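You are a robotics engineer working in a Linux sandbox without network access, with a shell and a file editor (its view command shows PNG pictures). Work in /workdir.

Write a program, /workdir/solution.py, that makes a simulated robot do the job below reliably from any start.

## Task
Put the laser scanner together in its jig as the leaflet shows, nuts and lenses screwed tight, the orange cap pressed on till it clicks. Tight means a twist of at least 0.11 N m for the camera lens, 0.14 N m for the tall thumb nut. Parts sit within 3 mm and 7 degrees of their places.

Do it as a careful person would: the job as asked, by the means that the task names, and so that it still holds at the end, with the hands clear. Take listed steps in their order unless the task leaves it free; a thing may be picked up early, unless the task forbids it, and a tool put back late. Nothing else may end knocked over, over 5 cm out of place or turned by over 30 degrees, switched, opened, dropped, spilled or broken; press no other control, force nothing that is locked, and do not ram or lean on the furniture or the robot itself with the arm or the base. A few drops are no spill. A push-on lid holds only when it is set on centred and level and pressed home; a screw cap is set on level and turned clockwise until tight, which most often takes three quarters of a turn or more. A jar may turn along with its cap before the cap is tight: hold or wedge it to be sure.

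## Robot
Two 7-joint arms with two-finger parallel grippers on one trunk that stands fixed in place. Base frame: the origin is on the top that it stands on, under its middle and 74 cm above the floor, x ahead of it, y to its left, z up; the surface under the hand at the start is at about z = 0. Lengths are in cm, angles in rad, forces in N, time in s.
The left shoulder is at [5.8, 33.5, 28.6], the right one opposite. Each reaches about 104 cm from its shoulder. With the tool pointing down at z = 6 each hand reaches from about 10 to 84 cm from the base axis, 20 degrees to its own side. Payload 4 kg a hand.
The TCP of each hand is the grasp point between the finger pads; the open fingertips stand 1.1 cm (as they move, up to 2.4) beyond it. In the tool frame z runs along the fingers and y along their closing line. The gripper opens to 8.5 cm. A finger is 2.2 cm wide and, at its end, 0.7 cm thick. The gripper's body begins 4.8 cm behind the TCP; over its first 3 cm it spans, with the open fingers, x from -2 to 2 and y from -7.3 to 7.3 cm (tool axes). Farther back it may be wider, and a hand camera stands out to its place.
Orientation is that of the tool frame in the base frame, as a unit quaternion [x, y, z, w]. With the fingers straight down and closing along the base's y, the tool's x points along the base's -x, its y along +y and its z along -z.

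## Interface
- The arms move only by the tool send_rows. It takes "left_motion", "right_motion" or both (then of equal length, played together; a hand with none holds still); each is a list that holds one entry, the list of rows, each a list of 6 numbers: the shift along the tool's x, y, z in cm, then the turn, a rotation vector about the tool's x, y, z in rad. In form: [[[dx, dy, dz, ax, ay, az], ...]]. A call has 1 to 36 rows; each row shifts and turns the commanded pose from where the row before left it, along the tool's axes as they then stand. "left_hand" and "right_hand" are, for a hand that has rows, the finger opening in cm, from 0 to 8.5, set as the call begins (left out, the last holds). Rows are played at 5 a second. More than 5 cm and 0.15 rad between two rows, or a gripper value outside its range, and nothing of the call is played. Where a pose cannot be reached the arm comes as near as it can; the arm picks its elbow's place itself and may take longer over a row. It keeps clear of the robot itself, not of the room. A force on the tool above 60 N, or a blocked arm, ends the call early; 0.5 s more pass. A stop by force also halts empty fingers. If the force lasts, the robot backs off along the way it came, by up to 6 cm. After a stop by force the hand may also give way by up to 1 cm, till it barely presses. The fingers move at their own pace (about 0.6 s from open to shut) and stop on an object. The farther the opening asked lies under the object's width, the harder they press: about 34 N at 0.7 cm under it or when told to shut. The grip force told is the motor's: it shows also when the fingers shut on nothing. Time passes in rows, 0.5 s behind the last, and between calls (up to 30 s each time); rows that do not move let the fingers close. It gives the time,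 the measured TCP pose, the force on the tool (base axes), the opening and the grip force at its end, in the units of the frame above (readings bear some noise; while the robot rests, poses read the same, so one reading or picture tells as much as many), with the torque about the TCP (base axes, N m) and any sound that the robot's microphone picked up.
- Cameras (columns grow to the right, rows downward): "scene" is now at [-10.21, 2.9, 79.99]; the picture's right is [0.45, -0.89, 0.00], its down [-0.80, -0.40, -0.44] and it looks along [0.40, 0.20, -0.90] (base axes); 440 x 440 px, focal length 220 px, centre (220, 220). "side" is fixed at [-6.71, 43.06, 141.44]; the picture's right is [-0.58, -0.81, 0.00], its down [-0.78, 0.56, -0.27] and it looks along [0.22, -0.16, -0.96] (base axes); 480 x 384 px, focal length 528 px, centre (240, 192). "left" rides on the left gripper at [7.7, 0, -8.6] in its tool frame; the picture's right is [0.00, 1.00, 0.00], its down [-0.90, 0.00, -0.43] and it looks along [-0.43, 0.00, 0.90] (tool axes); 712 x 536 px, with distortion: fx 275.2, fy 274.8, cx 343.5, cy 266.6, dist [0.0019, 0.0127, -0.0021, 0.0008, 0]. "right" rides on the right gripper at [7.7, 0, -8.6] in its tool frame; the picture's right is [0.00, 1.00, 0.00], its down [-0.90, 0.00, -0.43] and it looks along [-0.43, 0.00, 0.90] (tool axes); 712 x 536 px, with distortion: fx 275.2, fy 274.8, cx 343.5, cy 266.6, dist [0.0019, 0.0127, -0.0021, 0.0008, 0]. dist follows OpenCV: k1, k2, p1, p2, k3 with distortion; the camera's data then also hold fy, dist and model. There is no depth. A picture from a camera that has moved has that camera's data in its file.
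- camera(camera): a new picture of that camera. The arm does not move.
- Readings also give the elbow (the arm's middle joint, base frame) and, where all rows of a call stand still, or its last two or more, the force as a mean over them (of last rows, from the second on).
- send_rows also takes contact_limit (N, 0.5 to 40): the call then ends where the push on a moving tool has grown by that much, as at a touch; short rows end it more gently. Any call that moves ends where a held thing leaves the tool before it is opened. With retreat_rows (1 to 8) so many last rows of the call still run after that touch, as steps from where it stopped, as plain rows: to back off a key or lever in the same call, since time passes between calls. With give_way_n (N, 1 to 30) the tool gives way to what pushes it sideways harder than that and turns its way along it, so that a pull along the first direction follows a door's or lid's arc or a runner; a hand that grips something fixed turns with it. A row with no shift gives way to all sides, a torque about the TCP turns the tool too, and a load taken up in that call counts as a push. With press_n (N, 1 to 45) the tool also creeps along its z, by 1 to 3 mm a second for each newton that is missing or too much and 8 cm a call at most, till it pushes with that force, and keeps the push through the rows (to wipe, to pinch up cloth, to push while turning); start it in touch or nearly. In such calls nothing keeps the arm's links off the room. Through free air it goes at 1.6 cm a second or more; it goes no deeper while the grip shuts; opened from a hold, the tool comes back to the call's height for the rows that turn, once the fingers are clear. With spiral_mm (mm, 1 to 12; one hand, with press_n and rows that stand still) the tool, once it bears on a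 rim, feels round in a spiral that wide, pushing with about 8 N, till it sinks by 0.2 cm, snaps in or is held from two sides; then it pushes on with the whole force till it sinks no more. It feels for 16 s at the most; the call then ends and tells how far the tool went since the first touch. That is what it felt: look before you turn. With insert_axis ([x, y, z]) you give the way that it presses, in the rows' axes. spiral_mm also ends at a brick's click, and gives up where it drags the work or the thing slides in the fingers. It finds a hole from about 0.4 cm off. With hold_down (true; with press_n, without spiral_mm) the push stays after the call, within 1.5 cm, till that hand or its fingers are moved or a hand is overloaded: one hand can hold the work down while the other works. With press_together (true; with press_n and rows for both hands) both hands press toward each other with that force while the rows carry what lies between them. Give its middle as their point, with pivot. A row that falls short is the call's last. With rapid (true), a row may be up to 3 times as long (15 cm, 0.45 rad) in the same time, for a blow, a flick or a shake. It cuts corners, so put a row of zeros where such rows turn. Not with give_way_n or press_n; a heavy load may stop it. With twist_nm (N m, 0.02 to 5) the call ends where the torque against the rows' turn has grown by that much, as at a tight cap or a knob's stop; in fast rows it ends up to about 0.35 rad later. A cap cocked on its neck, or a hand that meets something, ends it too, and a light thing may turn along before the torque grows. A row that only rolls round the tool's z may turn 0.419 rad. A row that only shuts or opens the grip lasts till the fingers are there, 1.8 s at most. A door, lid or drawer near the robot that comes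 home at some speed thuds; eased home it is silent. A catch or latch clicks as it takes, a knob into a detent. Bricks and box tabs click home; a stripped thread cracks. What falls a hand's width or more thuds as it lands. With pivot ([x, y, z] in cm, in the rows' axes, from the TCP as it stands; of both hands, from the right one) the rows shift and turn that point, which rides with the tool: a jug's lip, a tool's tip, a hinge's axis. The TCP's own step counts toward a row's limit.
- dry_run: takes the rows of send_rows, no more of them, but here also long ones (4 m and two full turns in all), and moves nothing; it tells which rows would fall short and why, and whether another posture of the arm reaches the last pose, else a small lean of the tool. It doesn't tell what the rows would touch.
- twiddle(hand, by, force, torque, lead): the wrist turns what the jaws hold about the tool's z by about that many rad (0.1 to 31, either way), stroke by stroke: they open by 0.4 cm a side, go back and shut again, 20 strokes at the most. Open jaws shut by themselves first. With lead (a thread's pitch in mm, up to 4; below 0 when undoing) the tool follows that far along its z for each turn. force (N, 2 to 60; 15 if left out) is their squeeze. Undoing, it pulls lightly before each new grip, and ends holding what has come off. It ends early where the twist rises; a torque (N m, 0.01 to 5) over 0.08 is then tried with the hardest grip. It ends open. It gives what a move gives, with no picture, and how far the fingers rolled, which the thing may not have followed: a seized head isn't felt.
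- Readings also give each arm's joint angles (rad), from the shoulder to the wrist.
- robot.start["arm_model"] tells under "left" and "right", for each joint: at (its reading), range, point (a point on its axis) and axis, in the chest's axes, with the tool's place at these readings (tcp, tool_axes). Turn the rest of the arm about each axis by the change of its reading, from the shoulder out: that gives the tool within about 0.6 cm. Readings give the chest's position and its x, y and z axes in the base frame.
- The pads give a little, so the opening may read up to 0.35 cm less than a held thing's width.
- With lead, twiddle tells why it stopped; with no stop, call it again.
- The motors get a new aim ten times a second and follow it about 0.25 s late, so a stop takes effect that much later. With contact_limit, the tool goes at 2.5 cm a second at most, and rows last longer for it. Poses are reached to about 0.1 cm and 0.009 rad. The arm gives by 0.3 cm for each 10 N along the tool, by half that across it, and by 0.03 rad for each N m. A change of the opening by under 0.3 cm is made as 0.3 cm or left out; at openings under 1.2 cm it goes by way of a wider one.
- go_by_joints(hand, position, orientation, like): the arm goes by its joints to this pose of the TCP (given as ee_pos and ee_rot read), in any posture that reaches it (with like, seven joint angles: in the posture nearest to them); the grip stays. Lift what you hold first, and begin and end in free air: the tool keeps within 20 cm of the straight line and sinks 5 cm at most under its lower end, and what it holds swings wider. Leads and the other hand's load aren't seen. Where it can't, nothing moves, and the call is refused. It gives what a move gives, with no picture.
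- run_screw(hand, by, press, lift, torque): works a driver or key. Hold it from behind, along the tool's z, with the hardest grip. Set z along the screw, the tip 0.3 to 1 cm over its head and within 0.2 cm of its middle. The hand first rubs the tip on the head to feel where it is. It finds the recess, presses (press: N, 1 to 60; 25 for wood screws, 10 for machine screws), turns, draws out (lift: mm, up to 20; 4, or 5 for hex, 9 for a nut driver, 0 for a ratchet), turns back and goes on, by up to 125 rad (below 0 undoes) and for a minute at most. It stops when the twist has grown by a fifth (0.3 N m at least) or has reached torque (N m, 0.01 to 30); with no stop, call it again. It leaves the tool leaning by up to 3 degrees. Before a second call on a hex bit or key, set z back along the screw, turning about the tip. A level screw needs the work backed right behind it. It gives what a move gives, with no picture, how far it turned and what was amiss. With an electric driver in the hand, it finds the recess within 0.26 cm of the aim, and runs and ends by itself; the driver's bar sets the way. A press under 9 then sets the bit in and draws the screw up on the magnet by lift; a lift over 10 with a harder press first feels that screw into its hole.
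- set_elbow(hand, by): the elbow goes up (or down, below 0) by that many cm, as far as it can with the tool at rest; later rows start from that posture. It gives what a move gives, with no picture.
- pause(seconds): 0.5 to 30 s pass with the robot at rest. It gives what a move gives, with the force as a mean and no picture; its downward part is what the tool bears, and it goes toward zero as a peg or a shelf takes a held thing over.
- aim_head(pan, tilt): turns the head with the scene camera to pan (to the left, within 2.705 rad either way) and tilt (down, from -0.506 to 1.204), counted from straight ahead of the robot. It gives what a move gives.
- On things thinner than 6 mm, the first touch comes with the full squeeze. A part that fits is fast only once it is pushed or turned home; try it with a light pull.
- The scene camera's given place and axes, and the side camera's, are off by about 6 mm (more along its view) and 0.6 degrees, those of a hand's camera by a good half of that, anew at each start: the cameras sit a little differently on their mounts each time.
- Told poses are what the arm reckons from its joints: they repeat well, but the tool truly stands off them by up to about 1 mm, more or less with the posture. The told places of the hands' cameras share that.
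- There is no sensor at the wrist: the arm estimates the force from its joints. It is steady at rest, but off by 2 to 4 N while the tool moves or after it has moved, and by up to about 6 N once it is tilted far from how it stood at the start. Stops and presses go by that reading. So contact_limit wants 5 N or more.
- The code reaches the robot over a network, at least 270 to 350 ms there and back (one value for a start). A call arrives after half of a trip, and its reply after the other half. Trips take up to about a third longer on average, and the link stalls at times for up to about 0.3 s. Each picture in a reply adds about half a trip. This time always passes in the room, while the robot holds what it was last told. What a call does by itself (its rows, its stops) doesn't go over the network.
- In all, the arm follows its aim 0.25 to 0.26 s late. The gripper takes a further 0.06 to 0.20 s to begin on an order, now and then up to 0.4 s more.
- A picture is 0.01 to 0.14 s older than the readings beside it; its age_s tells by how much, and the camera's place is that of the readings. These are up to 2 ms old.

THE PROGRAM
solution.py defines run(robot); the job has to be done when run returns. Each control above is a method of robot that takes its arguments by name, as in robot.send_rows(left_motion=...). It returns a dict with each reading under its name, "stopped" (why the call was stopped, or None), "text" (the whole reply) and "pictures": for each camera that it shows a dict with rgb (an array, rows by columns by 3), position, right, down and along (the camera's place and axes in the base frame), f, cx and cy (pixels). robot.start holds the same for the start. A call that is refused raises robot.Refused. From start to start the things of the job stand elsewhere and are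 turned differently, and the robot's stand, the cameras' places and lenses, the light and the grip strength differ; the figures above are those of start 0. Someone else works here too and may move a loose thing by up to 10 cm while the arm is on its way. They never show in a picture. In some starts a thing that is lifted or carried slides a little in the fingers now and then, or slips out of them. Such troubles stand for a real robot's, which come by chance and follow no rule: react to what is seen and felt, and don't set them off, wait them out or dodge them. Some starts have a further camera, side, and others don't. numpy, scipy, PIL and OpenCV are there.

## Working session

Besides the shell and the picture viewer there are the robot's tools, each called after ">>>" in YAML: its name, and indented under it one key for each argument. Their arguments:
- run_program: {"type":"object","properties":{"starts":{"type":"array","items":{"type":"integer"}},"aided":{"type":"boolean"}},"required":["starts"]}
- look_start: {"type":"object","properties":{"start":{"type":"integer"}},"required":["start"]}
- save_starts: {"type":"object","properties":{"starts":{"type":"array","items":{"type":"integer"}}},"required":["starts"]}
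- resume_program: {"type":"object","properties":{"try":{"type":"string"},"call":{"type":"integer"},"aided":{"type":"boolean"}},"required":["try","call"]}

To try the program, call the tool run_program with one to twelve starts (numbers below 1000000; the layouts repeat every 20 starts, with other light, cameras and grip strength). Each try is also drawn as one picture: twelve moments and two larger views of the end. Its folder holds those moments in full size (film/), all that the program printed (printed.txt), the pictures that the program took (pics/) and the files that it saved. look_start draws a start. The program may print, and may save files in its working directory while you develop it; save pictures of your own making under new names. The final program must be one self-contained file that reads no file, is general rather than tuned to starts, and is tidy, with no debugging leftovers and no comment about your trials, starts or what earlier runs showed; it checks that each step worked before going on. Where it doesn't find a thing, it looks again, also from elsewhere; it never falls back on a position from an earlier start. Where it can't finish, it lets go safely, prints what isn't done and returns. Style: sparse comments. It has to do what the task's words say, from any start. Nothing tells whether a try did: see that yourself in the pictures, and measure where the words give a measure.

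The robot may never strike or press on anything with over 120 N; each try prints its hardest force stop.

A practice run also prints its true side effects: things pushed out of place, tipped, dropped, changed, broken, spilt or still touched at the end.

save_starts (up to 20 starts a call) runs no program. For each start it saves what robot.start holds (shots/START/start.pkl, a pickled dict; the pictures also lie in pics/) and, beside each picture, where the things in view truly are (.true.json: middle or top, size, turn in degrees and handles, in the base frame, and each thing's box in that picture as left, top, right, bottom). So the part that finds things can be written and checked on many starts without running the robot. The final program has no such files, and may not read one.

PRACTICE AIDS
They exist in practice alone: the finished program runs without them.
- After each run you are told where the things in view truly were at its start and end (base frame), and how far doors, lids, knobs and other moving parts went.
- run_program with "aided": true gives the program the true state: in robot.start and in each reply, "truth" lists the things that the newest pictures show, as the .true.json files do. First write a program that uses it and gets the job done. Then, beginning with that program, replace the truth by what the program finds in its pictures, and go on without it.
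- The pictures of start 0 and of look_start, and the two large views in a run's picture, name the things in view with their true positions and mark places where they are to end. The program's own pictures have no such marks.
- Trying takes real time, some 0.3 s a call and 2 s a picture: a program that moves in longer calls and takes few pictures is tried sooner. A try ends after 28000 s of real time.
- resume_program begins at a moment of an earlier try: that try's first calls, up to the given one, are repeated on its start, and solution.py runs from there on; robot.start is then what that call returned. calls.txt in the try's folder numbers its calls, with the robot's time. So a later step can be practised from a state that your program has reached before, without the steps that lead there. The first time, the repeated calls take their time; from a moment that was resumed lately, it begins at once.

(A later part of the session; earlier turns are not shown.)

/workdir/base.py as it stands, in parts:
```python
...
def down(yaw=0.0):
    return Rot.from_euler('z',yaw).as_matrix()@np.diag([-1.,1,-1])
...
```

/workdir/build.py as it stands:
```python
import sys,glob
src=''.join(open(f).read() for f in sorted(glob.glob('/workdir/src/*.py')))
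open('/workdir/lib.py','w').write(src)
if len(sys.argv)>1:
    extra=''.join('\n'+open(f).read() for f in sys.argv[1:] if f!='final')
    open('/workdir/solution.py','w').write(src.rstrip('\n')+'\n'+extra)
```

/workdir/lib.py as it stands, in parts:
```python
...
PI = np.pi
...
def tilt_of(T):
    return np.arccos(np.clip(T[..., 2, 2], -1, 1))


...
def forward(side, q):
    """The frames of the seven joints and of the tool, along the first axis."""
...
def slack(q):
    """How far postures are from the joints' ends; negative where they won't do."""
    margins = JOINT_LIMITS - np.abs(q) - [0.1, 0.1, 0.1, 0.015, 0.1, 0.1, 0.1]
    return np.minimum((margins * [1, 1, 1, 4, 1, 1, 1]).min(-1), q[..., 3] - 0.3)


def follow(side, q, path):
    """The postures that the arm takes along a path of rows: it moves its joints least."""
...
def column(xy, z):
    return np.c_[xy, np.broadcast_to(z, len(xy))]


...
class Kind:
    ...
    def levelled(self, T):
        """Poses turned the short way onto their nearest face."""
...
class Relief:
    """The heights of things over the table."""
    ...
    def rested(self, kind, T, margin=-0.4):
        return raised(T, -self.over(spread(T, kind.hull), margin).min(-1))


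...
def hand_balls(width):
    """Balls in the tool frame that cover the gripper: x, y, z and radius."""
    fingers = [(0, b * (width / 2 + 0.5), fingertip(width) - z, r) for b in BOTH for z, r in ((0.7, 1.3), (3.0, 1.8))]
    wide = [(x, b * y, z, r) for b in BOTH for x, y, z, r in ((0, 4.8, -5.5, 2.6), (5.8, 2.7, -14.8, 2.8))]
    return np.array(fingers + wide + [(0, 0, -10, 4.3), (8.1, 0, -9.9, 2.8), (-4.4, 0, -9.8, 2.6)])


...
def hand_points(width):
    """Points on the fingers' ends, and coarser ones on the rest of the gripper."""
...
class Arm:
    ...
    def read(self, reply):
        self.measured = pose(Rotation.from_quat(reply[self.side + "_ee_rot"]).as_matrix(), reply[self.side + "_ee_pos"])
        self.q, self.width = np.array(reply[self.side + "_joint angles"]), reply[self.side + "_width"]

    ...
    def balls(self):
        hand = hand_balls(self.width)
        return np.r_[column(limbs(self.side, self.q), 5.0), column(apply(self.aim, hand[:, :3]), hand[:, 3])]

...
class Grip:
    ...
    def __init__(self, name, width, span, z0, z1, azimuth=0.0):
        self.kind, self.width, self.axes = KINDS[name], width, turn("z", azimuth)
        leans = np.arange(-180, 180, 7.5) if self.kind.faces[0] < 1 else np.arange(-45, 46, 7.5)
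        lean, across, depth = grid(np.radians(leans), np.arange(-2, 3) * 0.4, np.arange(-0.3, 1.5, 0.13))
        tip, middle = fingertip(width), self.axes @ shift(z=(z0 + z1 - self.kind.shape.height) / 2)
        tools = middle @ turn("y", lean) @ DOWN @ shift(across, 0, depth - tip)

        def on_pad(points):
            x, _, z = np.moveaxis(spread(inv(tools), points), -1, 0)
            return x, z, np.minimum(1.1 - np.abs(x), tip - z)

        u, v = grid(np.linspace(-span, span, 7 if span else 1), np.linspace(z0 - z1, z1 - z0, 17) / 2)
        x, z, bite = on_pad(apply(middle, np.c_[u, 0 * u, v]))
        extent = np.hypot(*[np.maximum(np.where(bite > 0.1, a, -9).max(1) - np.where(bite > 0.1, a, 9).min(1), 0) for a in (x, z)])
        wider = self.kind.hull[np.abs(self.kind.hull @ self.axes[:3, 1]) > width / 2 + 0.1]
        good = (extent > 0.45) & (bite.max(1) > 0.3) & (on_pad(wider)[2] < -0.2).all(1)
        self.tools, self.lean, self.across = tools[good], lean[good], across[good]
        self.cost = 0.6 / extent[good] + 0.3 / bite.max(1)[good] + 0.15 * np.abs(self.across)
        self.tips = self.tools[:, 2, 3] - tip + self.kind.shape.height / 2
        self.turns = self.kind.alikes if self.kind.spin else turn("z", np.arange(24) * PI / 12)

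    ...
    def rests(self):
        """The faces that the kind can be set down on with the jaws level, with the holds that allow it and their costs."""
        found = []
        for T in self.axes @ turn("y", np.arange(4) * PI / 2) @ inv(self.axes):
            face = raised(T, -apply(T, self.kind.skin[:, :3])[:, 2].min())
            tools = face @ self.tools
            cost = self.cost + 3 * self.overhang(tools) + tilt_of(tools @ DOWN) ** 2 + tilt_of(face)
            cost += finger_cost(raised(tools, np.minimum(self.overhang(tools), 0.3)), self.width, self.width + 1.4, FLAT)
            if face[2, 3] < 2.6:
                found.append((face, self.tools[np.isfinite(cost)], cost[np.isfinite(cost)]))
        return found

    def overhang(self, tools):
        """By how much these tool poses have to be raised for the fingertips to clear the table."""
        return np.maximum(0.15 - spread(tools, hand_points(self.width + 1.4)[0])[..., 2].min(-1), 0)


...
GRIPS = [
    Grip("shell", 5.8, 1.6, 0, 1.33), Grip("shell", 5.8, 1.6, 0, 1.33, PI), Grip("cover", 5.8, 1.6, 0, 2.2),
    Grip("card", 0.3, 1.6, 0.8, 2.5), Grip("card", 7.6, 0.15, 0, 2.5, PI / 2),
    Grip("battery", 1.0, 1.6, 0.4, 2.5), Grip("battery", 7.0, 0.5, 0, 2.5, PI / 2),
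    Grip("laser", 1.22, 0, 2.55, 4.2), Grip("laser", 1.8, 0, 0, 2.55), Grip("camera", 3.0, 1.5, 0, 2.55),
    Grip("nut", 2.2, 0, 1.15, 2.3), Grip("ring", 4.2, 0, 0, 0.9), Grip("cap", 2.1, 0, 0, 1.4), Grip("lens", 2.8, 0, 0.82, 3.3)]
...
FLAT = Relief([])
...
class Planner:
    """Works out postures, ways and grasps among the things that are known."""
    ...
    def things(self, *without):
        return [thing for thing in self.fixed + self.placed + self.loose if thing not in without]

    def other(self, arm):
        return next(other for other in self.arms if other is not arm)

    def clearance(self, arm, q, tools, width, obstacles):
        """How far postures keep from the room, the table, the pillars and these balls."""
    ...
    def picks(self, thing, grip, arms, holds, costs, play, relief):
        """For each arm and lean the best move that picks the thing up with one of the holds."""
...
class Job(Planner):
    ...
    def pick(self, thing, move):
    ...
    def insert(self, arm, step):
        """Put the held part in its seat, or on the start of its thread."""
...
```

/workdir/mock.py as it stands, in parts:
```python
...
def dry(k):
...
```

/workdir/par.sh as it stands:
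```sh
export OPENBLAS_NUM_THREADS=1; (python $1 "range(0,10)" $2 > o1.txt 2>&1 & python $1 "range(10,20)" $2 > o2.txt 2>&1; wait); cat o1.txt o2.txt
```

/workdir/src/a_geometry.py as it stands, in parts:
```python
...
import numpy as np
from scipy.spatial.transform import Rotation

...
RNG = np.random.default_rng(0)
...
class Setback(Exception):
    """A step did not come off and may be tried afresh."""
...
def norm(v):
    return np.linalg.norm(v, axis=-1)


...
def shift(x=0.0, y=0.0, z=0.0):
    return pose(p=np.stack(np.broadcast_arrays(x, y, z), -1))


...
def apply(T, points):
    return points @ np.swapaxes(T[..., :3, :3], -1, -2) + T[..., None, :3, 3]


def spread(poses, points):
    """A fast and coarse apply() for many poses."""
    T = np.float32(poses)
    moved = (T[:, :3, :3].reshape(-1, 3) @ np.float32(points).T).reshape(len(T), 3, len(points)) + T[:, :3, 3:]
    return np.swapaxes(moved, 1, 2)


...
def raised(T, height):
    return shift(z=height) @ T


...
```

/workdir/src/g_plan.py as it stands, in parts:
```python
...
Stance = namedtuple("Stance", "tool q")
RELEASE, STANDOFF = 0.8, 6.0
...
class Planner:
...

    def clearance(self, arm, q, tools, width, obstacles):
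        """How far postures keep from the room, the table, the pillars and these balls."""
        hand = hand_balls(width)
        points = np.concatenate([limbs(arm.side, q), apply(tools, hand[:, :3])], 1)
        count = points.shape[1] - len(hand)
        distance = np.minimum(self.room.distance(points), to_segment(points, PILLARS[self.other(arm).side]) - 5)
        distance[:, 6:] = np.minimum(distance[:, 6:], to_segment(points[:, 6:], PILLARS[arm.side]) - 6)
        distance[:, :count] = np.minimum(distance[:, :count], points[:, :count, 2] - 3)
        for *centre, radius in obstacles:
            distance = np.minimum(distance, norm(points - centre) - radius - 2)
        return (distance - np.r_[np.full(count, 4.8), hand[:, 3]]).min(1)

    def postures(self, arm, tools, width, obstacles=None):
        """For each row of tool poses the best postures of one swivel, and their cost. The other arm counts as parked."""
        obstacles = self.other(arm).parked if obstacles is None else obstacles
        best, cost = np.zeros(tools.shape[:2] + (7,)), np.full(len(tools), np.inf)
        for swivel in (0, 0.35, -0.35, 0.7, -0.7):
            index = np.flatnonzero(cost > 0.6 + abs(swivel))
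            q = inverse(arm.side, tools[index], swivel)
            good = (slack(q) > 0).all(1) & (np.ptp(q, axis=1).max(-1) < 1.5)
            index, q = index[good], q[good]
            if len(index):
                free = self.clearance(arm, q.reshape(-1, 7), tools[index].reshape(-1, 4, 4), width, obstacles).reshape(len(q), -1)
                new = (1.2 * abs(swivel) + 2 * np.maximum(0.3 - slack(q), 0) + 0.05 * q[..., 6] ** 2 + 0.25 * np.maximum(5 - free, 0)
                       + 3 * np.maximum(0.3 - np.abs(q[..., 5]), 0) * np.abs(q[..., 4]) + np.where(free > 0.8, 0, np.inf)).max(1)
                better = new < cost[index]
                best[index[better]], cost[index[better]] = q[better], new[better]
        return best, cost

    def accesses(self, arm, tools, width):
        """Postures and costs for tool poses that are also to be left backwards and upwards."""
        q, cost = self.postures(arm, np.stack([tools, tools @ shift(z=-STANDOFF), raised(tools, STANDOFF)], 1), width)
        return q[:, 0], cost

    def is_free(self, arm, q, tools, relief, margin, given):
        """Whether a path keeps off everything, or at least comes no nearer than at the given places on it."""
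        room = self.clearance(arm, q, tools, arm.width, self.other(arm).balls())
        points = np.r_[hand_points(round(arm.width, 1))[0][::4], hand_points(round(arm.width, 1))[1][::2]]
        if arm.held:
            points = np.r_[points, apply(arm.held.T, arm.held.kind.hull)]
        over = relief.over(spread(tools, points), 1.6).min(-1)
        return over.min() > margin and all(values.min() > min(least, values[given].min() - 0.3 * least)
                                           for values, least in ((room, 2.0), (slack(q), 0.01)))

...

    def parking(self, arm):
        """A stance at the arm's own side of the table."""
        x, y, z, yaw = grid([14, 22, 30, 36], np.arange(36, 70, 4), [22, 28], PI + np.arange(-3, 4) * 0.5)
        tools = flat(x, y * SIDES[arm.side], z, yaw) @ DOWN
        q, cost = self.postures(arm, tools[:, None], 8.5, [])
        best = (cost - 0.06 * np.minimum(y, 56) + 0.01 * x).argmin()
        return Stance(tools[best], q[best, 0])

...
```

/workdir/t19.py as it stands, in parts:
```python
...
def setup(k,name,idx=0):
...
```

View /workdir/v/a.png

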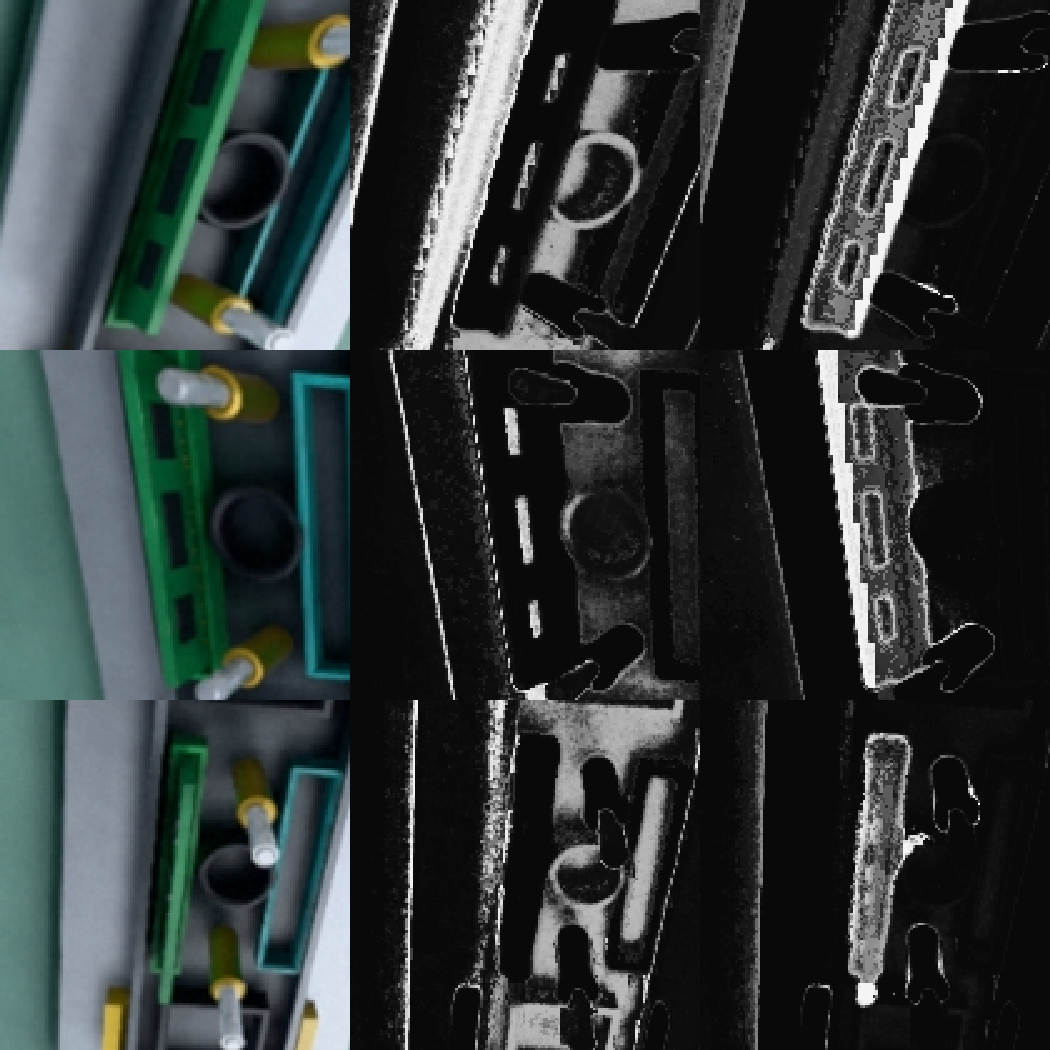

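```bash
cd /workdir && tail -n1 runs/013_*/log.txt; free -m; du -sh runs; df -h . | tail -1; time bash par.sh mock.py | grep -v "sweep"
```

```text
==> runs/013_start17/log.txt <==
[1132 t3485 c717] END placed 1 rss 330

==> runs/013_start18/log.txt <==
[1135 t3474 c711] END placed 1 rss 330

==> runs/013_start5/log.txt <==
[1142 t3555 c696] END placed 1 rss 330
               total        used        free      shared  buff/cache   available
Mem:            3984         309        3224          13         679        3674
Swap:              0           0           0
1.6G	runs
/dev/vda        252G  3.0G   79G   4% /
layout 0
  laser    tilt 90 at [30.75 12.44  0.9 ] left w1.8 play 1.4 cost 3.6 lean 0 -> table [ 25.55 -25.96   2.7 ] lean 0 tilt 90 t265 cpu4
  laser    tilt 90 at [ 25.57 -25.95   0.9 ] left w1.8 play 1.4 cost 3.8 lean 30 -> table [ 21.66 -27.75   2.85] lean 60 tilt 0 t302 cpu5
  camera   tilt 90 at [ 31.9  -17.58   1.5 ] right w3.0 play 1.4 cost 2.6 lean 45 -> table [ 35.16 -22.77   3.06] lean 45 tilt 0 t431 cpu8
  end t1743 calls 421 pics 133 cpu 14
layout 1
  battery  tilt 90 at [11.63 56.96  0.5 ] left w7.0 play 1.4 cost 4.5 lean 30 -> table [24.56 78.55  2.21] lean 60 tilt 0 t213 cpu3
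  end t1724 calls 408 pics 125 cpu 12
layout 2
  battery  tilt 90 at [16.13 49.05  0.5 ] left w7.0 play 1.4 cost 7.1 lean 30 -> table [31.03 72.11  1.86] lean 60 tilt 0 t238 cpu3
   SETBACK there is no free way for the left arm
  FAILED there is no free way for the left arm
  end t273 calls 86 pics 29 cpu 4
layout 3
  lens     tilt 90 at [ 21.35 -37.29   1.4 ] right w2.8 play 1.4 cost 4.6 lean 47 -> table [ 43.95 -53.56   3.3 ] lean 45 tilt 0 t1420 cpu10
  end t1688 calls 397 pics 125 cpu 11
layout 4
  cap      tilt 86 at [45.92 -9.71  0.94] left w2.1 play 1.4 cost 5.9 lean 26 -> table [22.26 73.2   2.25] lean 60 tilt 0 t1065 cpu9
  lens     tilt 180 at [ 28.05 -23.18   1.66] left w2.8 play 1.4 cost 4.6 lean 37 -> table [ 22.9  -26.47   2.63] lean 52 tilt 90 t1433 cpu11
  lens     tilt 90 at [ 23.21 -27.62   1.4 ] right w2.8 play 1.4 cost 3.0 lean 45 -> table [ 24.85 -25.73   3.4 ] lean 45 tilt 0 t1503 cpu12
  end t1816 calls 445 pics 133 cpu 13
layout 5
  lens     tilt 90 at [ 45.46 -23.41   1.19] right w2.8 play 1.4 cost 3.1 lean 38 -> table [23.07 24.74  3.37] lean 52 tilt 0 t1375 cpu10
  end t1644 calls 386 pics 125 cpu 11
layout 6
  battery  tilt 89 at [20.21 44.99  0.23] left w7.0 play 1.4 cost 7.4 lean 44 -> table [22.8  18.05  2.04] lean 45 tilt 0 t224 cpu3
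  nut      tilt 85 at [ 27.34 -40.87   1.08] left w2.2 play 1.4 cost 3.8 lean 55 -> table [33.45 16.27  3.08] lean 30 tilt 0 t844 cpu7
  lens     tilt 90 at [ 18.91 -10.99   1.28] left w2.8 play 1.4 cost 4.5 lean 30 -> table [ 41.77 -45.19   3.  ] lean 60 tilt 0 t1505 cpu11
  end t1788 calls 433 pics 133 cpu 11
layout 7
  card     tilt 0 at [16.35 43.66  2.03] left w7.6 play 1.4 cost 5.6 lean 23 -> seat t162 cpu2
  end t1646 calls 379 pics 121 cpu 10
layout 8
  camera   tilt 87 at [53.12 -0.26  1.26] left w3.0 play 1.4 cost 4.0 lean 18 -> table [ 37.57 -23.41   3.32] lean 15 tilt 90 t319 cpu4
  camera   tilt 90 at [ 38.29 -22.31   1.5 ] left w3.0 play 1.4 cost 2.7 lean 38 -> table [ 23.97 -25.03   2.74] lean 52 tilt 0 t357 cpu5
  lens     tilt 86 at [ 29.96 -18.69   1.27] right w2.8 play 1.4 cost 3.1 lean 41 -> table [ 30.36 -20.63   3.49] lean 45 tilt 0 t1433 cpu11
  end t1719 calls 416 pics 133 cpu 12
layout 9
   SETBACK the nut can't be got at
  FAILED the nut can't be got at
  end t507 calls 179 pics 68 cpu 6
layout 10
  battery  tilt 90 at [16.13 34.89  0.5 ] left w7.0 play 1.4 cost 5.9 lean 30 -> table [36.71 -4.85  2.21] lean 60 tilt 0 t237 cpu3
  laser    tilt 91 at [ 16.22 -18.41   0.7 ] left w1.8 play 1.4 cost 5.0 lean 31 -> table [24.38 -7.49  2.5 ] lean 60 tilt 0 t350 cpu5
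  camera   tilt 89 at [ 14.78 -26.45   1.25] left w3.0 play 1.4 cost 3.6 lean 23 -> table [22.72 -7.64  3.36] lean 22 tilt 90 t456 cpu8
  camera   tilt 90 at [24.07 -6.79  1.5 ] left w3.0 play 1.4 cost 6.6 lean 60 -> seat t495 cpu8
  lens     tilt 89 at [ 47.61 -27.22   1.2 ] right w2.8 play 1.4 cost 3.8 lean 9 -> table [34.82 -5.52  3.01] lean 8 tilt 90 t1542 cpu15
  lens     tilt 90 at [34.66 -5.64  1.4 ] right w2.8 play 1.4 cost 3.3 lean 30 -> table [ 37.49 -55.41   2.94] lean 60 tilt 0 t1575 cpu16
  end t1855 calls 468 pics 141 cpu 17
layout 11
  battery  tilt 0 at [18.4  40.7   2.03] right w7.0 play 1.4 cost 5.8 lean 15 -> seat t209 cpu2
   SETBACK there is no free way for the right arm
  FAILED there is no free way for the right arm
  end t238 calls 72 pics 29 cpu 3
layout 12
  battery  tilt 90 at [17.22 64.18  0.5 ] left w7.0 play 1.4 cost 5.1 lean 30 -> table [28.27 75.9   2.21] lean 60 tilt 0 t210 cpu2
  laser    tilt 90 at [21.15 12.14  0.9 ] right w1.8 play 1.4 cost 3.9 lean 30 -> table [ 25.43 -26.99   2.85] lean 60 tilt 0 t343 cpu4
  nut      tilt 86 at [41.22 14.45  0.89] left w2.2 play 1.4 cost 3.9 lean 4 -> table [37.48 17.85  2.88] lean 0 tilt 90 t653 cpu9
  nut      tilt 90 at [37.05 17.46  1.08] left w2.2 play 1.4 cost 4.1 lean 30 -> table [33.99 72.58  2.76] lean 60 tilt 0 t687 cpu9
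  lens     tilt 90 at [ 13.88 -10.99   1.25] left w2.8 play 1.4 cost 5.7 lean 40 -> table [ 40.   -21.19   3.61] lean 52 tilt 0 t1658 cpu14
  end t1948 calls 483 pics 141 cpu 15
layout 13
  card     tilt 0 at [15.28 29.    2.03] right w7.6 play 1.4 cost 5.8 lean 23 -> seat t167 cpu2
   SETBACK the nut can't be got at
  FAILED the nut can't be got at
  end t754 calls 214 pics 76 cpu 8
layout 14
   SETBACK the nut can't be got at
  FAILED the nut can't be got at
  end t750 calls 209 pics 76 cpu 8
layout 15
  laser    tilt 90 at [ 52.38 -16.25   0.9 ] left w1.8 play 1.4 cost 4.0 lean 8 -> table [42.    7.13  3.01] lean 8 tilt 90 t252 cpu4
  laser    tilt 90 at [42.82  8.39  0.9 ] left w1.8 play 1.4 cost 4.0 lean 30 -> table [42.42  6.99  2.85] lean 60 tilt 0 t287 cpu5
  nut      tilt 78 at [ 53.59 -19.68   0.92] right w2.2 play 1.4 cost 3.4 lean 18 -> table [41.33  5.52  2.69] lean 60 tilt 0 t781 cpu9
  end t1722 calls 422 pics 133 cpu 13
layout 16
  battery  tilt 90 at [15.16 45.98  0.5 ] left w7.0 play 1.4 cost 5.3 lean 22 -> table [35.74 63.37  2.33] lean 23 tilt 90 t248 cpu3
  battery  tilt 90 at [35.84 63.34  0.5 ] left w7.0 play 1.4 cost 4.5 lean 30 -> table [33.98 64.19  2.21] lean 60 tilt 0 t279 cpu4
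  cap      tilt 87 at [16.9  -8.92  0.93] left w2.1 play 1.4 cost 3.9 lean 3 -> table [21.62  4.78  2.83] lean 0 tilt 90 t1187 cpu10
  cap      tilt 90 at [22.3   4.35  1.05] right w2.1 play 1.4 cost 5.3 lean 30 -> table [22.14  3.75  2.25] lean 60 tilt 0 t1239 cpu11
  end t1791 calls 442 pics 137 cpu 13
layout 17
  lens     tilt 89 at [ 53.72 -21.7    1.24] left w2.8 play 1.4 cost 3.7 lean 16 -> table [39.36 -2.    3.1 ] lean 15 tilt 90 t1372 cpu10
  lens     tilt 90 at [39.39 -2.04  1.4 ] left w2.8 play 1.4 cost 3.2 lean 30 -> table [42.74 -2.45  2.94] lean 60 tilt 0 t1407 cpu10
  end t1672 calls 400 pics 129 cpu 11
layout 18
  end t1593 calls 368 pics 121 cpu 9
layout 19
  nut      tilt 92 at [ 17.77 -21.44   1.07] left w2.2 play 1.4 cost 3.7 lean 47 -> table [29.28 12.53  2.8 ] lean 45 tilt 0 t754 cpu7
  end t1639 calls 383 pics 125 cpu 10
real	1m51.675s
user	3m32.553s
sys	0m2.744s
```

```bash
cd /workdir && cat > t21.py <<'EOF'
from t19 import *
for k in (9,13):
  j,th,st=setup(k,'nut'); relief=Relief(j.things(th)); print(th.place,np.degrees(tilt_of(th.T)))
  g=[g for g in GRIPS if g.kind is th.kind][0]
  for face,holds,costs in g.rests:
    mv=j.picks(th,g,j.arms,holds,costs,1.4,relief)
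    print(np.degrees(tilt_of(face)),len(holds),[(m.arm.side,round(m.cost,1),np.degrees(PI-tilt_of(m.pick.tool)).round()) for m in mv])
  th.T=FLAT.rested(th.kind,th.kind.levelled(th.T[None]))[0]; print(th.place)
  for face,holds,costs in g.rests:
    mv=j.picks(th,g,j.arms,holds,costs,1.4,relief)
    print(np.degrees(tilt_of(face)),len(holds),[(m.arm.side,round(m.cost,1),np.degrees(PI-tilt_of(m.pick.tool)).round()) for m in mv])
EOF
python t21.py
```

```text
[ 41.73 -18.29   0.94] 179.01377886839845
0.0 688 []
90.0 266 []
180.0 89 [('left', np.float64(6.0), np.float64(1.0)), ('left', np.float64(6.2), np.float64(8.0)), ('left', np.float64(6.3), np.float64(7.0)), ('left', np.float64(6.6), np.float64(14.0)), ('left', np.float64(6.6), np.float64(14.0)), ('left', np.float64(6.8), np.float64(22.0)), ('left', np.float64(6.8), np.float64(22.0)), ('left', np.float64(7.0), np.float64(29.0)), ('left', np.float64(7.1), np.float64(29.0)), ('left', np.float64(7.4), np.float64(37.0)), ('left', np.float64(7.6), np.float64(37.0)), ('left', np.float64(9.0), np.float64(44.0)), ('left', np.float64(9.2), np.float64(44.0)), ('right', np.float64(6.0), np.float64(1.0)), ('right', np.float64(6.2), np.float64(7.0)), ('right', np.float64(6.3), np.float64(8.0)), ('right', np.float64(6.6), np.float64(14.0)), ('right', np.float64(6.6), np.float64(16.0)), ('right', np.float64(6.7), np.float64(22.0)), ('right', np.float64(6.9), np.float64(29.0)), ('right', np.float64(7.0), np.float64(22.0)), ('right', np.float64(7.4), np.float64(29.0)), ('right', np.float64(7.4), np.float64(37.0)), ('right', np.float64(7.5), np.float64(38.0)), ('right', np.float64(9.2), np.float64(44.0)), ('right', np.float64(9.6), np.float64(44.0))]
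90.00000000000001 291 []
[ 41.73 -18.29   1.16]
0.0 688 []
90.0 266 []
180.0 89 [('left', np.float64(5.5), np.float64(0.0)), ('left', np.float64(5.8), np.float64(8.0)), ('left', np.float64(5.8), np.float64(8.0)), ('left', np.float64(6.1), np.float64(15.0)), ('left', np.float64(6.1), np.float64(15.0)), ('left', np.float64(6.4), np.float64(23.0)), ('left', np.float64(6.4), np.float64(23.0)), ('left', np.float64(6.6), np.float64(30.0)), ('left', np.float64(6.7), np.float64(30.0)), ('left', np.float64(6.8), np.float64(38.0)), ('left', np.float64(6.8), np.float64(38.0)), ('left', np.float64(7.2), np.float64(45.0)), ('left', np.float64(8.1), np.float64(45.0)), ('left', np.float64(8.3), np.float64(52.0)), ('right', np.float64(5.5), np.float64(0.0)), ('right', np.float64(5.8), np.float64(8.0)), ('right', np.float64(5.8), np.float64(8.0)), ('right', np.float64(6.1), np.float64(15.0)), ('right', np.float64(6.3), np.float64(15.0)), ('right', np.float64(6.3), np.float64(23.0)), ('right', np.float64(6.5), np.float64(30.0)), ('right', np.float64(6.6), np.float64(30.0)), ('right', np.float64(6.7), np.float64(23.0)), ('right', np.float64(6.8), np.float64(38.0)), ('right', np.float64(7.2), np.float64(38.0)), ('right', np.float64(7.4), np.float64(45.0)), ('right', np.float64(7.7), np.float64(45.0)), ('right', np.float64(8.7), np.float64(52.0))]
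90.00000000000001 291 []
[  8.44 -12.24   1.16] 179.99993919596957
0.0 688 []
90.0 266 []
180.0 89 [('left', np.float64(5.6), np.float64(0.0)), ('left', np.float64(5.9), np.float64(8.0)), ('left', np.float64(6.0), np.float64(8.0)), ('left', np.float64(6.2), np.float64(15.0)), ('left', np.float64(6.3), np.float64(15.0)), ('left', np.float64(6.4), np.float64(23.0)), ('left', np.float64(6.6), np.float64(30.0)), ('left', np.float64(6.6), np.float64(23.0)), ('left', np.float64(6.8), np.float64(38.0)), ('left', np.float64(6.9), np.float64(30.0)), ('left', np.float64(7.1), np.float64(38.0)), ('left', np.float64(7.4), np.float64(45.0)), ('left', np.float64(7.6), np.float64(45.0)), ('left', np.float64(8.4), np.float64(53.0)), ('right', np.float64(6.4), np.float64(23.0)), ('right', np.float64(6.5), np.float64(15.0)), ('right', np.float64(6.6), np.float64(30.0)), ('right', np.float64(6.7), np.float64(7.0)), ('right', np.float64(6.8), np.float64(38.0)), ('right', np.float64(6.8), np.float64(15.0)), ('right', np.float64(7.0), np.float64(7.0)), ('right', np.float64(7.0), np.float64(23.0)), ('right', np.float64(7.3), np.float64(30.0)), ('right', np.float64(7.5), np.float64(45.0)), ('right', np.float64(7.5), np.float64(38.0)), ('right', np.float64(8.0), np.float64(45.0)), ('right', np.float64(9.0), np.float64(53.0))]
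90.00000000000001 291 []
[  8.44 -12.24   1.16]
0.0 688 []
90.0 266 []
180.0 89 [('left', np.float64(5.6), np.float64(0.0)), ('left', np.float64(5.8), np.float64(8.0)), ('left', np.float64(6.0), np.float64(8.0)), ('left', np.float64(6.1), np.float64(15.0)), ('left', np.float64(6.3), np.float64(15.0)), ('left', np.float64(6.4), np.float64(23.0)), ('left', np.float64(6.6), np.float64(30.0)), ('left', np.float64(6.6), np.float64(23.0)), ('left', np.float64(6.8), np.float64(38.0)), ('left', np.float64(6.9), np.float64(30.0)), ('left', np.float64(7.1), np.float64(38.0)), ('left', np.float64(7.5), np.float64(45.0)), ('left', np.float64(7.5), np.float64(45.0)), ('left', np.float64(8.5), np.float64(52.0)), ('right', np.float64(6.4), np.float64(23.0)), ('right', np.float64(6.5), np.float64(15.0)), ('right', np.float64(6.6), np.float64(30.0)), ('right', np.float64(6.7), np.float64(8.0)), ('right', np.float64(6.7), np.float64(38.0)), ('right', np.float64(6.8), np.float64(15.0)), ('right', np.float64(7.0), np.float64(8.0)), ('right', np.float64(7.0), np.float64(23.0)), ('right', np.float64(7.3), np.float64(30.0)), ('right', np.float64(7.4), np.float64(45.0)), ('right', np.float64(7.5), np.float64(38.0)), ('right', np.float64(8.0), np.float64(45.0)), ('right', np.float64(9.0), np.float64(52.0))]
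90.00000000000001 291 []
```

```bash
cd /workdir && python - <<'EOF'
p='src/g_plan.py'; s=open(p).read()
s=s.replace("np.minimum(self.overhang(tools), 0.3)","np.minimum(self.overhang(tools), 0.55)")
s=s.replace("np.arange(-2, 3) * 0.4, np.arange(-0.3, 1.5, 0.13))","np.arange(-3, 4) * 0.28, np.arange(-0.3, 1.5, 0.13))")
open(p,'w').write(s)
EOF
python build.py; cat > t22.py <<'EOF'
from mock import *
import lib
orig=Planner.route
def route(s,arm,st):
    try: return orig(s,arm,st)
    except Setback:
        print('from',arm.aim[:3,3],arm.q,'to',st.tool[:3,3],st.q,'other',s.other(arm).aim[:3,3])
        f=Planner.is_free; n=[0]
        def g(s,arm,q,tools,relief,margin,given):
            room=s.clearance(arm,q,tools,arm.width,s.other(arm).balls()); r=f(s,arm,q,tools,relief,margin,given)
            n[0]+=1
            if len(q)<=30 or n[0]%12==0: print(len(q),r,'z',tools[[0,-1],2,3],'room',room[[0,-1]],room.min().round(2),room.argmin(),'slack',slack(q)[[0,-1]],slack(q).min().round(2),'zmin',tools[:,2,3].min().round(1))
            return r
        Planner.is_free=g
        try: orig(s,arm,st)
        finally: Planner.is_free=f
Planner.route=route
for k in eval(sys.argv[1]): dry(k)
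EOF
time bash par.sh t22.py | grep -v "sweep\|tilt"
```

```text
layout 0
  end t1737 calls 420 pics 133 cpu 14
layout 1
  end t1732 calls 405 pics 125 cpu 11
layout 2
  end t1751 calls 425 pics 133 cpu 14
layout 3
   LIMIT left [-0.37  0.53  0.65  2.54 -1.22  0.54 -2.4 ]
   LIMIT left [-0.37  0.53  0.65  2.54 -1.22  0.54 -2.4 ]
  end t1678 calls 399 pics 125 cpu 11
layout 4
  end t1810 calls 440 pics 133 cpu 13
layout 5
  end t1664 calls 385 pics 125 cpu 12
layout 6
  end t1846 calls 456 pics 137 cpu 14
layout 7
  end t1644 calls 380 pics 121 cpu 11
layout 8
  end t1763 calls 420 pics 133 cpu 13
layout 9
  end t1857 calls 455 pics 141 cpu 14
layout 10
  end t1859 calls 473 pics 145 cpu 17
layout 11
from [18.75 40.02  5.61] [ 1.33  1.14  0.    0.77 -0.2   1.04  0.81] to [27.3   1.48  8.78] [ 1.08  0.45  0.2   2.21 -0.7   0.33  1.14] other [14. 56. 22.]
2 True z [5.61 5.61] room [2.21 2.21] 2.21 0 slack [0.47 0.47] 0.47 zmin 5.6
2 True z [8.78 8.78] room [14.7 14.7] 14.7 0 slack [1.24 1.24] 1.24 zmin 8.8
30 False z [5.61 8.78] room [ 2.21 14.7 ] 2.21 0 slack [0.47 1.24] 0.47 zmin 5.6
3 False z [5.61 9.  ] room [2.21 1.1 ] 1.1 2 slack [0.47 0.44] 0.44 zmin 5.6
2 True z [8.78 9.  ] room [14.7  14.92] 14.7 0 slack [1.24 1.25] 1.24 zmin 8.8
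30 False z [5.61 9.  ] room [ 2.21 14.92] 2.21 0 slack [0.47 1.25] 0.47 zmin 5.6
5 False z [ 5.61 12.  ] room [2.21 0.54] 0.54 4 slack [0.47 0.4 ] 0.4 zmin 5.6
3 True z [ 8.78 12.  ] room [14.7  17.53] 14.7 0 slack [1.24 1.37] 1.24 zmin 8.8
30 False z [ 5.61 12.  ] room [ 2.21 17.53] 2.21 0 slack [0.47 1.37] 0.47 zmin 5.6
7 False z [ 5.61 16.  ] room [ 2.21 -0.3 ] -0.3 6 slack [0.47 0.32] 0.32 zmin 5.6
5 True z [ 8.78 16.  ] room [14.7  17.57] 14.7 0 slack [1.24 1.37] 1.24 zmin 8.8
30 False z [ 5.61 16.  ] room [ 2.21 17.57] 2.21 0 slack [0.47 1.37] 0.47 zmin 5.6
60 False z [ 5.61 16.  ] room [ 2.21 17.57] -6.81 14 slack [0.47 1.37] 0.47 zmin 5.6
60 False z [ 5.61 16.  ] room [ 2.21 17.57] -8.09 15 slack [0.47 1.37] 0.47 zmin 5.6
60 False z [ 5.61 16.  ] room [ 2.21 17.57] -6.49 12 slack [0.47 1.37] 0.47 zmin 5.6
9 False z [ 5.61 21.  ] room [2.21 0.88] -0.28 5 slack [0.47 0.18] 0.18 zmin 5.6
8 True z [ 8.78 21.  ] room [14.7  17.64] 14.7 0 slack [1.24 1.22] 1.22 zmin 8.8
30 False z [ 5.61 21.  ] room [ 2.21 17.64] 2.21 0 slack [0.47 1.22] 0.47 zmin 5.6
60 False z [ 5.61 21.  ] room [ 2.21 17.64] 2.21 0 slack [0.47 1.22] 0.47 zmin 5.6
60 False z [ 5.61 21.  ] room [ 2.21 17.64] 1.63 16 slack [0.47 1.22] 0.47 zmin 5.6
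60 False z [ 5.61 21.  ] room [ 2.21 17.64] 2.21 0 slack [0.47 1.22] 0.47 zmin 5.6
12 False z [ 5.61 27.  ] room [2.21 1.28] -0.29 5 slack [ 0.47 -0.26] -0.26 zmin 5.6
11 True z [ 8.78 27.  ] room [14.7  14.62] 14.62 10 slack [1.24 1.03] 1.03 zmin 8.8
30 False z [ 5.61 27.  ] room [ 2.21 14.62] 2.21 0 slack [0.47 1.03] 0.47 zmin 5.6
60 False z [ 5.61 27.  ] room [ 2.21 14.62] 2.21 0 slack [0.47 1.03] 0.47 zmin 5.6
60 False z [ 5.61 27.  ] room [ 2.21 14.62] 2.21 0 slack [0.47 1.03] 0.47 zmin 5.6
60 False z [ 5.61 27.  ] room [ 2.21 14.62] 2.21 0 slack [0.47 1.03] 0.47 zmin 5.6
15 False z [ 5.61 33.  ] room [2.21 0.91] -0.29 5 slack [ 0.47 -1.03] -1.03 zmin 5.6
14 True z [ 8.78 33.  ] room [14.7  10.86] 10.86 13 slack [1.24 0.84] 0.84 zmin 8.8
30 False z [ 5.61 33.  ] room [ 2.21 10.86] 2.21 0 slack [0.47 0.84] 0.47 zmin 5.6
60 False z [ 5.61 33.  ] room [ 2.21 10.86] 2.21 0 slack [0.47 0.84] 0.47 zmin 5.6
60 False z [ 5.61 33.  ] room [ 2.21 10.86] 2.21 0 slack [0.47 0.84] 0.47 zmin 5.6
60 False z [ 5.61 33.  ] room [ 2.21 10.86] 2.21 0 slack [0.47 0.84] 0.47 zmin 5.6
   SETBACK there is no free way for the right arm
  FAILED there is no free way for the right arm
  end t241 calls 73 pics 29 cpu 4
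layout 12
  end t1922 calls 478 pics 141 cpu 14
layout 13
from [  9.27 -11.87   4.52] [ 1.02  0.65  0.02  2.27 -0.45  0.72 -0.17] to [25.9  17.11  6.25] [ 1.48  1.14 -0.38  1.45  1.3   1.52 -2.66] other [14. 56. 22.]
2 True z [4.52 4.52] room [5.83 5.83] 5.83 0 slack [0.98 0.98] 0.98 zmin 4.5
2 True z [6.25 6.25] room [2.8 2.8] 2.8 1 slack [0.3 0.3] 0.3 zmin 6.2
30 False z [4.52 6.25] room [5.83 2.8 ] 2.8 29 slack [0.98 0.3 ] 0.3 zmin 2.7
4 True z [4.52 9.  ] room [5.83 6.28] 5.83 0 slack [0.98 1.07] 0.98 zmin 4.5
3 True z [6.25 9.  ] room [2.8  2.17] 2.17 2 slack [0.3  0.33] 0.3 zmin 6.2
30 False z [9. 9.] room [6.28 2.17] 2.04 28 slack [1.07 0.33] 0.33 zmin 6.9
5 True z [ 4.52 12.  ] room [5.83 6.58] 5.83 0 slack [0.98 0.97] 0.97 zmin 4.5
4 False z [ 6.25 12.  ] room [2.8 1.5] 1.5 3 slack [0.3  0.38] 0.3 zmin 6.2
30 False z [12.  9.] room [6.58 2.17] 1.93 27 slack [0.97 0.33] 0.33 zmin 8.6
7 True z [ 4.52 16.  ] room [5.83 6.98] 5.83 0 slack [0.98 0.84] 0.84 zmin 4.5
6 False z [ 6.25 16.  ] room [2.8  0.92] 0.92 5 slack [0.3  0.34] 0.3 zmin 6.2
30 False z [16.  9.] room [6.98 2.17] 1.75 27 slack [0.84 0.33] 0.33 zmin 9.0
60 False z [16.  9.] room [6.98 2.17] -1.83 46 slack [0.84 0.33] 0.33 zmin 9.0
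60 False z [16.  9.] room [6.98 2.17] -3.39 45 slack [0.84 0.33] 0.33 zmin 9.0
60 False z [16.  9.] room [6.98 2.17] -1.12 47 slack [0.84 0.33] 0.33 zmin 9.0
10 True z [ 4.52 21.  ] room [5.83 7.48] 5.83 0 slack [0.98 0.67] 0.67 zmin 4.5
9 False z [ 6.25 21.  ] room [2.8  1.03] 0.92 5 slack [0.3 0.3] 0.3 zmin 6.2
30 False z [21.  9.] room [7.48 2.17] 1.53 27 slack [0.67 0.33] 0.33 zmin 9.0
60 False z [21.  9.] room [7.48 2.17] 0.76 57 slack [0.67 0.33] 0.33 zmin 9.0
60 False z [21.  9.] room [7.48 2.17] 0.49 57 slack [0.67 0.33] 0.33 zmin 9.0
60 False z [21.  9.] room [7.48 2.17] 0.92 58 slack [0.67 0.33] 0.33 zmin 9.0
13 True z [ 4.52 27.  ] room [5.83 8.09] 5.83 0 slack [0.98 0.47] 0.47 zmin 4.5
12 False z [ 6.25 27.  ] room [2.8  0.89] 0.63 10 slack [0.3  0.24] 0.24 zmin 6.2
30 False z [27.  9.] room [8.09 2.17] 1.2 26 slack [0.47 0.33] 0.33 zmin 9.0
60 False z [27.  9.] room [8.09 2.17] 0.85 57 slack [0.47 0.33] 0.33 zmin 9.0
60 False z [27.  9.] room [8.09 2.17] 0.48 57 slack [0.47 0.33] 0.33 zmin 9.0
60 False z [27.  9.] room [8.09 2.17] 1.26 57 slack [0.47 0.33] 0.33 zmin 9.0
16 True z [ 4.52 33.  ] room [5.83 8.71] 5.83 0 slack [0.98 0.27] 0.27 zmin 4.5
15 False z [ 6.25 33.  ] room [2.8  0.29] 0.29 14 slack [0.3  0.17] 0.17 zmin 6.2
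30 False z [33.  9.] room [8.71 2.17] 0.84 26 slack [0.27 0.33] 0.27 zmin 9.0
60 False z [33.  9.] room [8.71 2.17] 0.41 55 slack [0.27 0.33] 0.27 zmin 9.0
60 False z [33.  9.] room [8.71 2.17] -0.19 55 slack [0.27 0.33] 0.27 zmin 9.0
60 False z [33.  9.] room [8.71 2.17] 0.97 56 slack [0.27 0.33] 0.27 zmin 9.0
   SETBACK there is no free way for the right arm
  FAILED there is no free way for the right arm
  end t777 calls 222 pics 77 cpu 10
layout 14
from [35.99 -6.82  5.63] [ 0.06  1.03  0.08  2.5   1.18 -1.23  0.39] to [26.98 -2.06 11.05] [ 0.97  0.44 -0.    2.03  0.    0.67  0.2 ] other [14. 56. 22.]
2 True z [5.63 5.63] room [4.93 4.93] 4.93 0 slack [0.04 0.04] 0.04 zmin 5.6
2 True z [11.05 11.05] room [16.63 16.56] 16.56 1 slack [1.27 1.27] 1.27 zmin 11.1
30 False z [ 5.63 11.05] room [ 4.93 16.56] 2.86 7 slack [0.04 1.27] 0.04 zmin -1.1
3 False z [5.63 9.  ] room [4.93 8.3 ] 4.93 0 slack [ 0.04 -0.06] -0.06 zmin 5.6
2 True z [11.05 11.05] room [16.63 16.56] 16.56 1 slack [1.27 1.27] 1.27 zmin 11.1
30 False z [ 5.63 11.05] room [ 4.93 16.56] 2.86 7 slack [0.04 1.27] 0.04 zmin -1.1
5 False z [ 5.63 12.  ] room [ 4.93 11.3 ] 4.93 0 slack [ 0.04 -0.1 ] -0.1 zmin 5.6
2 True z [11.05 12.  ] room [16.63 16.9 ] 16.63 0 slack [1.27 1.24] 1.24 zmin 11.1
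30 False z [ 5.63 12.  ] room [ 4.93 16.9 ] 2.94 6 slack [0.04 1.24] 0.04 zmin -0.9
7 False z [ 5.63 16.  ] room [4.93 9.85] 4.93 0 slack [ 0.04 -0.08] -0.1 zmin 5.6
4 True z [11.05 16.  ] room [16.63 17.14] 16.63 0 slack [1.27 1.11] 1.11 zmin 11.1
30 False z [ 5.63 16.  ] room [ 4.93 17.14] 2.76 13 slack [0.04 1.11] 0.04 zmin -0.4
60 False z [ 5.63 16.  ] room [ 4.93 17.14] 3.92 4 slack [0.04 1.11] 0.04 zmin 0.9
60 False z [ 5.63 16.  ] room [ 4.93 17.14] 3.17 5 slack [0.04 1.11] 0.04 zmin -0.2
60 False z [ 5.63 16.  ] room [ 4.93 17.14] 4.42 3 slack [0.04 1.11] 0.04 zmin 1.8
9 False z [ 5.63 21.  ] room [ 4.93 12.23] 4.93 0 slack [0.04 0.06] -0.1 zmin 5.6
6 True z [11.05 21.  ] room [16.63 16.78] 16.38 4 slack [1.27 0.95] 0.95 zmin 11.1
30 False z [ 5.63 21.  ] room [ 4.93 16.78] 1.72 12 slack [0.04 0.95] 0.04 zmin -0.1
60 False z [ 5.63 21.  ] room [ 4.93 16.78] 4.64 2 slack [0.04 0.95] 0.04 zmin 2.2
60 False z [ 5.63 21.  ] room [ 4.93 16.78] 3.98 4 slack [0.04 0.95] 0.04 zmin 1.0
60 False z [ 5.63 21.  ] room [ 4.93 16.78] 2.84 29 slack [0.04 0.95] 0.04 zmin 3.3
12 False z [ 5.63 27.  ] room [ 4.93 16.98] 4.93 0 slack [0.04 0.38] -0.1 zmin 5.6
9 True z [11.05 27.  ] room [16.63 14.56] 14.56 8 slack [1.27 0.76] 0.76 zmin 11.1
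30 False z [ 5.63 27.  ] room [ 4.93 14.56] 0.65 14 slack [0.04 0.76] 0.04 zmin 0.1
60 False z [ 5.63 27.  ] room [ 4.93 14.56] 3.35 8 slack [0.04 0.76] 0.04 zmin 1.3
60 False z [ 5.63 27.  ] room [ 4.93 14.56] 3.04 6 slack [0.04 0.76] 0.04 zmin 0.1
60 False z [ 5.63 27.  ] room [ 4.93 14.56] 4.64 2 slack [0.04 0.76] 0.04 zmin 2.2
15 False z [ 5.63 33.  ] room [ 4.93 18.52] 4.93 0 slack [0.04 0.81] -0.1 zmin 5.6
12 True z [11.05 33.  ] room [16.63 10.28] 10.28 11 slack [1.27 0.57] 0.57 zmin 11.1
30 False z [ 5.63 33.  ] room [ 4.93 10.28] 0.59 16 slack [0.04 0.57] 0.04 zmin 0.0
60 False z [ 5.63 33.  ] room [ 4.93 10.28] -0.03 15 slack [0.04 0.57] 0.04 zmin -0.6
60 False z [ 5.63 33.  ] room [ 4.93 10.28] -0.05 20 slack [0.04 0.57] 0.04 zmin -1.6
60 False z [ 5.63 33.  ] room [ 4.93 10.28] 2.56 12 slack [0.04 0.57] 0.04 zmin 0.1
   SETBACK there is no free way for the right arm
  FAILED there is no free way for the right arm
  end t1620 calls 436 pics 133 cpu 16
layout 15
  end t1744 calls 427 pics 133 cpu 15
layout 16
  end t1774 calls 439 pics 137 cpu 15
layout 17
  end t1691 calls 403 pics 129 cpu 12
layout 18
  end t1599 calls 369 pics 121 cpu 10
layout 19
  end t1641 calls 384 pics 125 cpu 11
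real	2m12.116s
user	4m12.882s
sys	0m3.586s
```

```bash
cd /workdir && python - <<'EOF'
p='src/g_plan.py'; s=open(p).read()
def rep(a,b,new):
    global s
    i=s.index(a); j=s.index(b,i); s=s[:i]+new+s[j:]
s=s.replace('''    def clearance(self, arm, q, tools, width, obstacles):
        """How far postures keep from the room, the table, the pillars and these balls."""
        hand = hand_balls(width)
''','''    def clearance(self, arm, q, tools, hand, obstacles):
        """How far postures, with the hand's balls, keep from the room, the table, the pillars and the obstacles."""
''')
s=s.replace("tools[index].reshape(-1, 4, 4), width, obstacles)","tools[index].reshape(-1, 4, 4), hand_balls(width), obstacles)")
s=s.replace("np.stack([tools, tools @ shift(z=-STANDOFF), raised(tools, STANDOFF)], 1)","np.stack([tools, tools @ shift(z=-STANDOFF), raised(tools, STANDOFF / 2),\n                                               raised(tools, STANDOFF + 1)], 1)")
rep('    def is_free(','    def parking(','''    def route(self, arm, goal):
        """Straight up, over by the joints, straight down. Returns the stances from the first top to the last."""
        relief, obstacles, hand = Relief(self.things()), self.other(arm).balls(), hand_balls(arm.width)
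        points = np.concatenate(hand_points(round(arm.width, 1)))[::3]
        if arm.held:
            load = apply(arm.held.T, arm.held.kind.hull)
            points, hand = np.r_[points, load], np.r_[hand, column(load[::8], 0.5)]

        def margins(q, tools):
            return self.clearance(arm, q, tools, hand, obstacles), relief.over(spread(tools, points), 1.6).min(-1), slack(q)

        nodes, lifts = [], []
        for tool, q in Stance(arm.aim, arm.q), goal:
            tools = raised(tool, np.arange(0, 25, 1.5))
            q = np.r_[[q], follow(arm.side, q, tools[1:])]
            room, over, ease = margins(q, tools)
            safe = np.cumprod((room > min(0.5, room[0] - 0.2)) & (ease > min(-0.04, ease[0] - 0.02))) * (over > 2.3)
            index = np.flatnonzero(safe)[::2]
            nodes += map(Stance, tools[index], q[index])
            lifts.append(index * 1.5)
        starts, ends = np.arange(len(lifts[0])), len(lifts[0]) + np.arange(len(lifts[1]))
        verdicts = {}
        for scatter in (0, 0.25, 0.5, 0.9) if len(starts) and len(ends) else ():
            if scatter:
                a, b = (np.array([nodes[i].q for i in RNG.choice(group, 300)]) for group in (starts, ends))
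                q = a + (b - a) * RNG.uniform(-0.5, 1.5, (300, 1)).clip(0, 1) + RNG.normal(0, scatter, (300, 7)) * [1, 0.5, 1, 1, 1, 1, 1]
                tools = forward(arm.side, q)[7]
                room, over, ease = margins(q, tools)
                good = (room > 2.5) & (over > 3) & (ease > 0.05) & (tools[:, 2, 2] < -0.3)
                nodes += list(map(Stance, tools[good], q[good]))[:50]
            q = np.array([node.q for node in nodes])
            graph = np.zeros((len(q) + 2,) * 2)
            graph[2:, 2:] = 1 + 3 * np.abs(q[:, None] - q).max(-1) + norm(q[:, None] - q)
            graph[0, 2 + starts], graph[2 + ends, 1] = 0.1 + 0.15 * lifts[0], 0.1 + 0.15 * lifts[1]
            for _ in range(120):
                for (i, j), free in verdicts.items():
                    graph[2 + i, 2 + j] *= free
                before, way = dijkstra(graph, indices=0, return_predecessors=True)[1], []
                while before[way[0] + 2 if way else 1] > 0:
                    way.insert(0, before[way[0] + 2 if way else 1] - 2)
                for i, j in set(zip(way, way[1:])) - set(verdicts):
                    path = np.linspace(q[i], q[j], 4 + int(15 * np.abs(q[j] - q[i]).max()))
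                    room, over, _ = margins(path, forward(arm.side, path)[7])
                    verdicts[i, j] = over.min() > 2 and room.min() > min(2, room[0] - 0.2, room[-1] - 0.2)
                if not way:
                    break
                if all(verdicts[leg] for leg in zip(way, way[1:])):
                    legs = np.concatenate([np.linspace(q[i], q[j], int(np.abs(q[j] - q[i])[:6].max() / 1.2) + 2)[1:]
                                           for i, j in zip(way, way[1:])])[:-1]
                    return [nodes[way[0]], *map(Stance, forward(arm.side, legs)[7], legs), nodes[way[-1]]]
        raise Setback(f"there is no free way for the {arm.side} arm")

''')
open(p,'w').write(s)
p='src/a_geometry.py'; s=open(p).read()
s=s.replace("from scipy.spatial","from scipy.sparse.csgraph import dijkstra\nfrom scipy.spatial")
open(p,'w').write(s)
EOF
python build.py; time bash par.sh mock.py | grep -v "sweep\|tilt"
```

```text
layout 0
  end t1721 calls 415 pics 133 cpu 16
layout 1
  end t1707 calls 400 pics 125 cpu 14
layout 2
  end t1741 calls 420 pics 133 cpu 17
layout 3
  end t1672 calls 398 pics 125 cpu 12
layout 4
   SETBACK there is no free way for the left arm
  FAILED there is no free way for the left arm
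  end t1066 calls 284 pics 101 cpu 12
layout 5
  end t1668 calls 391 pics 125 cpu 15
layout 6
  end t1801 calls 441 pics 137 cpu 15
layout 7
  end t1627 calls 376 pics 121 cpu 13
layout 8
  end t1759 calls 421 pics 133 cpu 13
layout 9
  end t1822 calls 447 pics 141 cpu 16
layout 10
  end t1893 calls 488 pics 145 cpu 21
layout 11
  end t1758 calls 428 pics 133 cpu 16
layout 12
  end t1890 calls 468 pics 141 cpu 17
layout 13
  end t1666 calls 402 pics 129 cpu 15
layout 14
  end t1882 calls 479 pics 149 cpu 19
layout 15
  end t1721 calls 418 pics 133 cpu 15
layout 16
  end t1767 calls 436 pics 137 cpu 16
layout 17
  end t1668 calls 398 pics 129 cpu 13
layout 18
  end t1640 calls 376 pics 121 cpu 11
layout 19
  end t1613 calls 379 pics 125 cpu 12
real	2m42.673s
user	5m2.168s
sys	0m3.284s
```

```bash
cd /workdir && python build.py dev_hook.py
```

```text
(no output)
```

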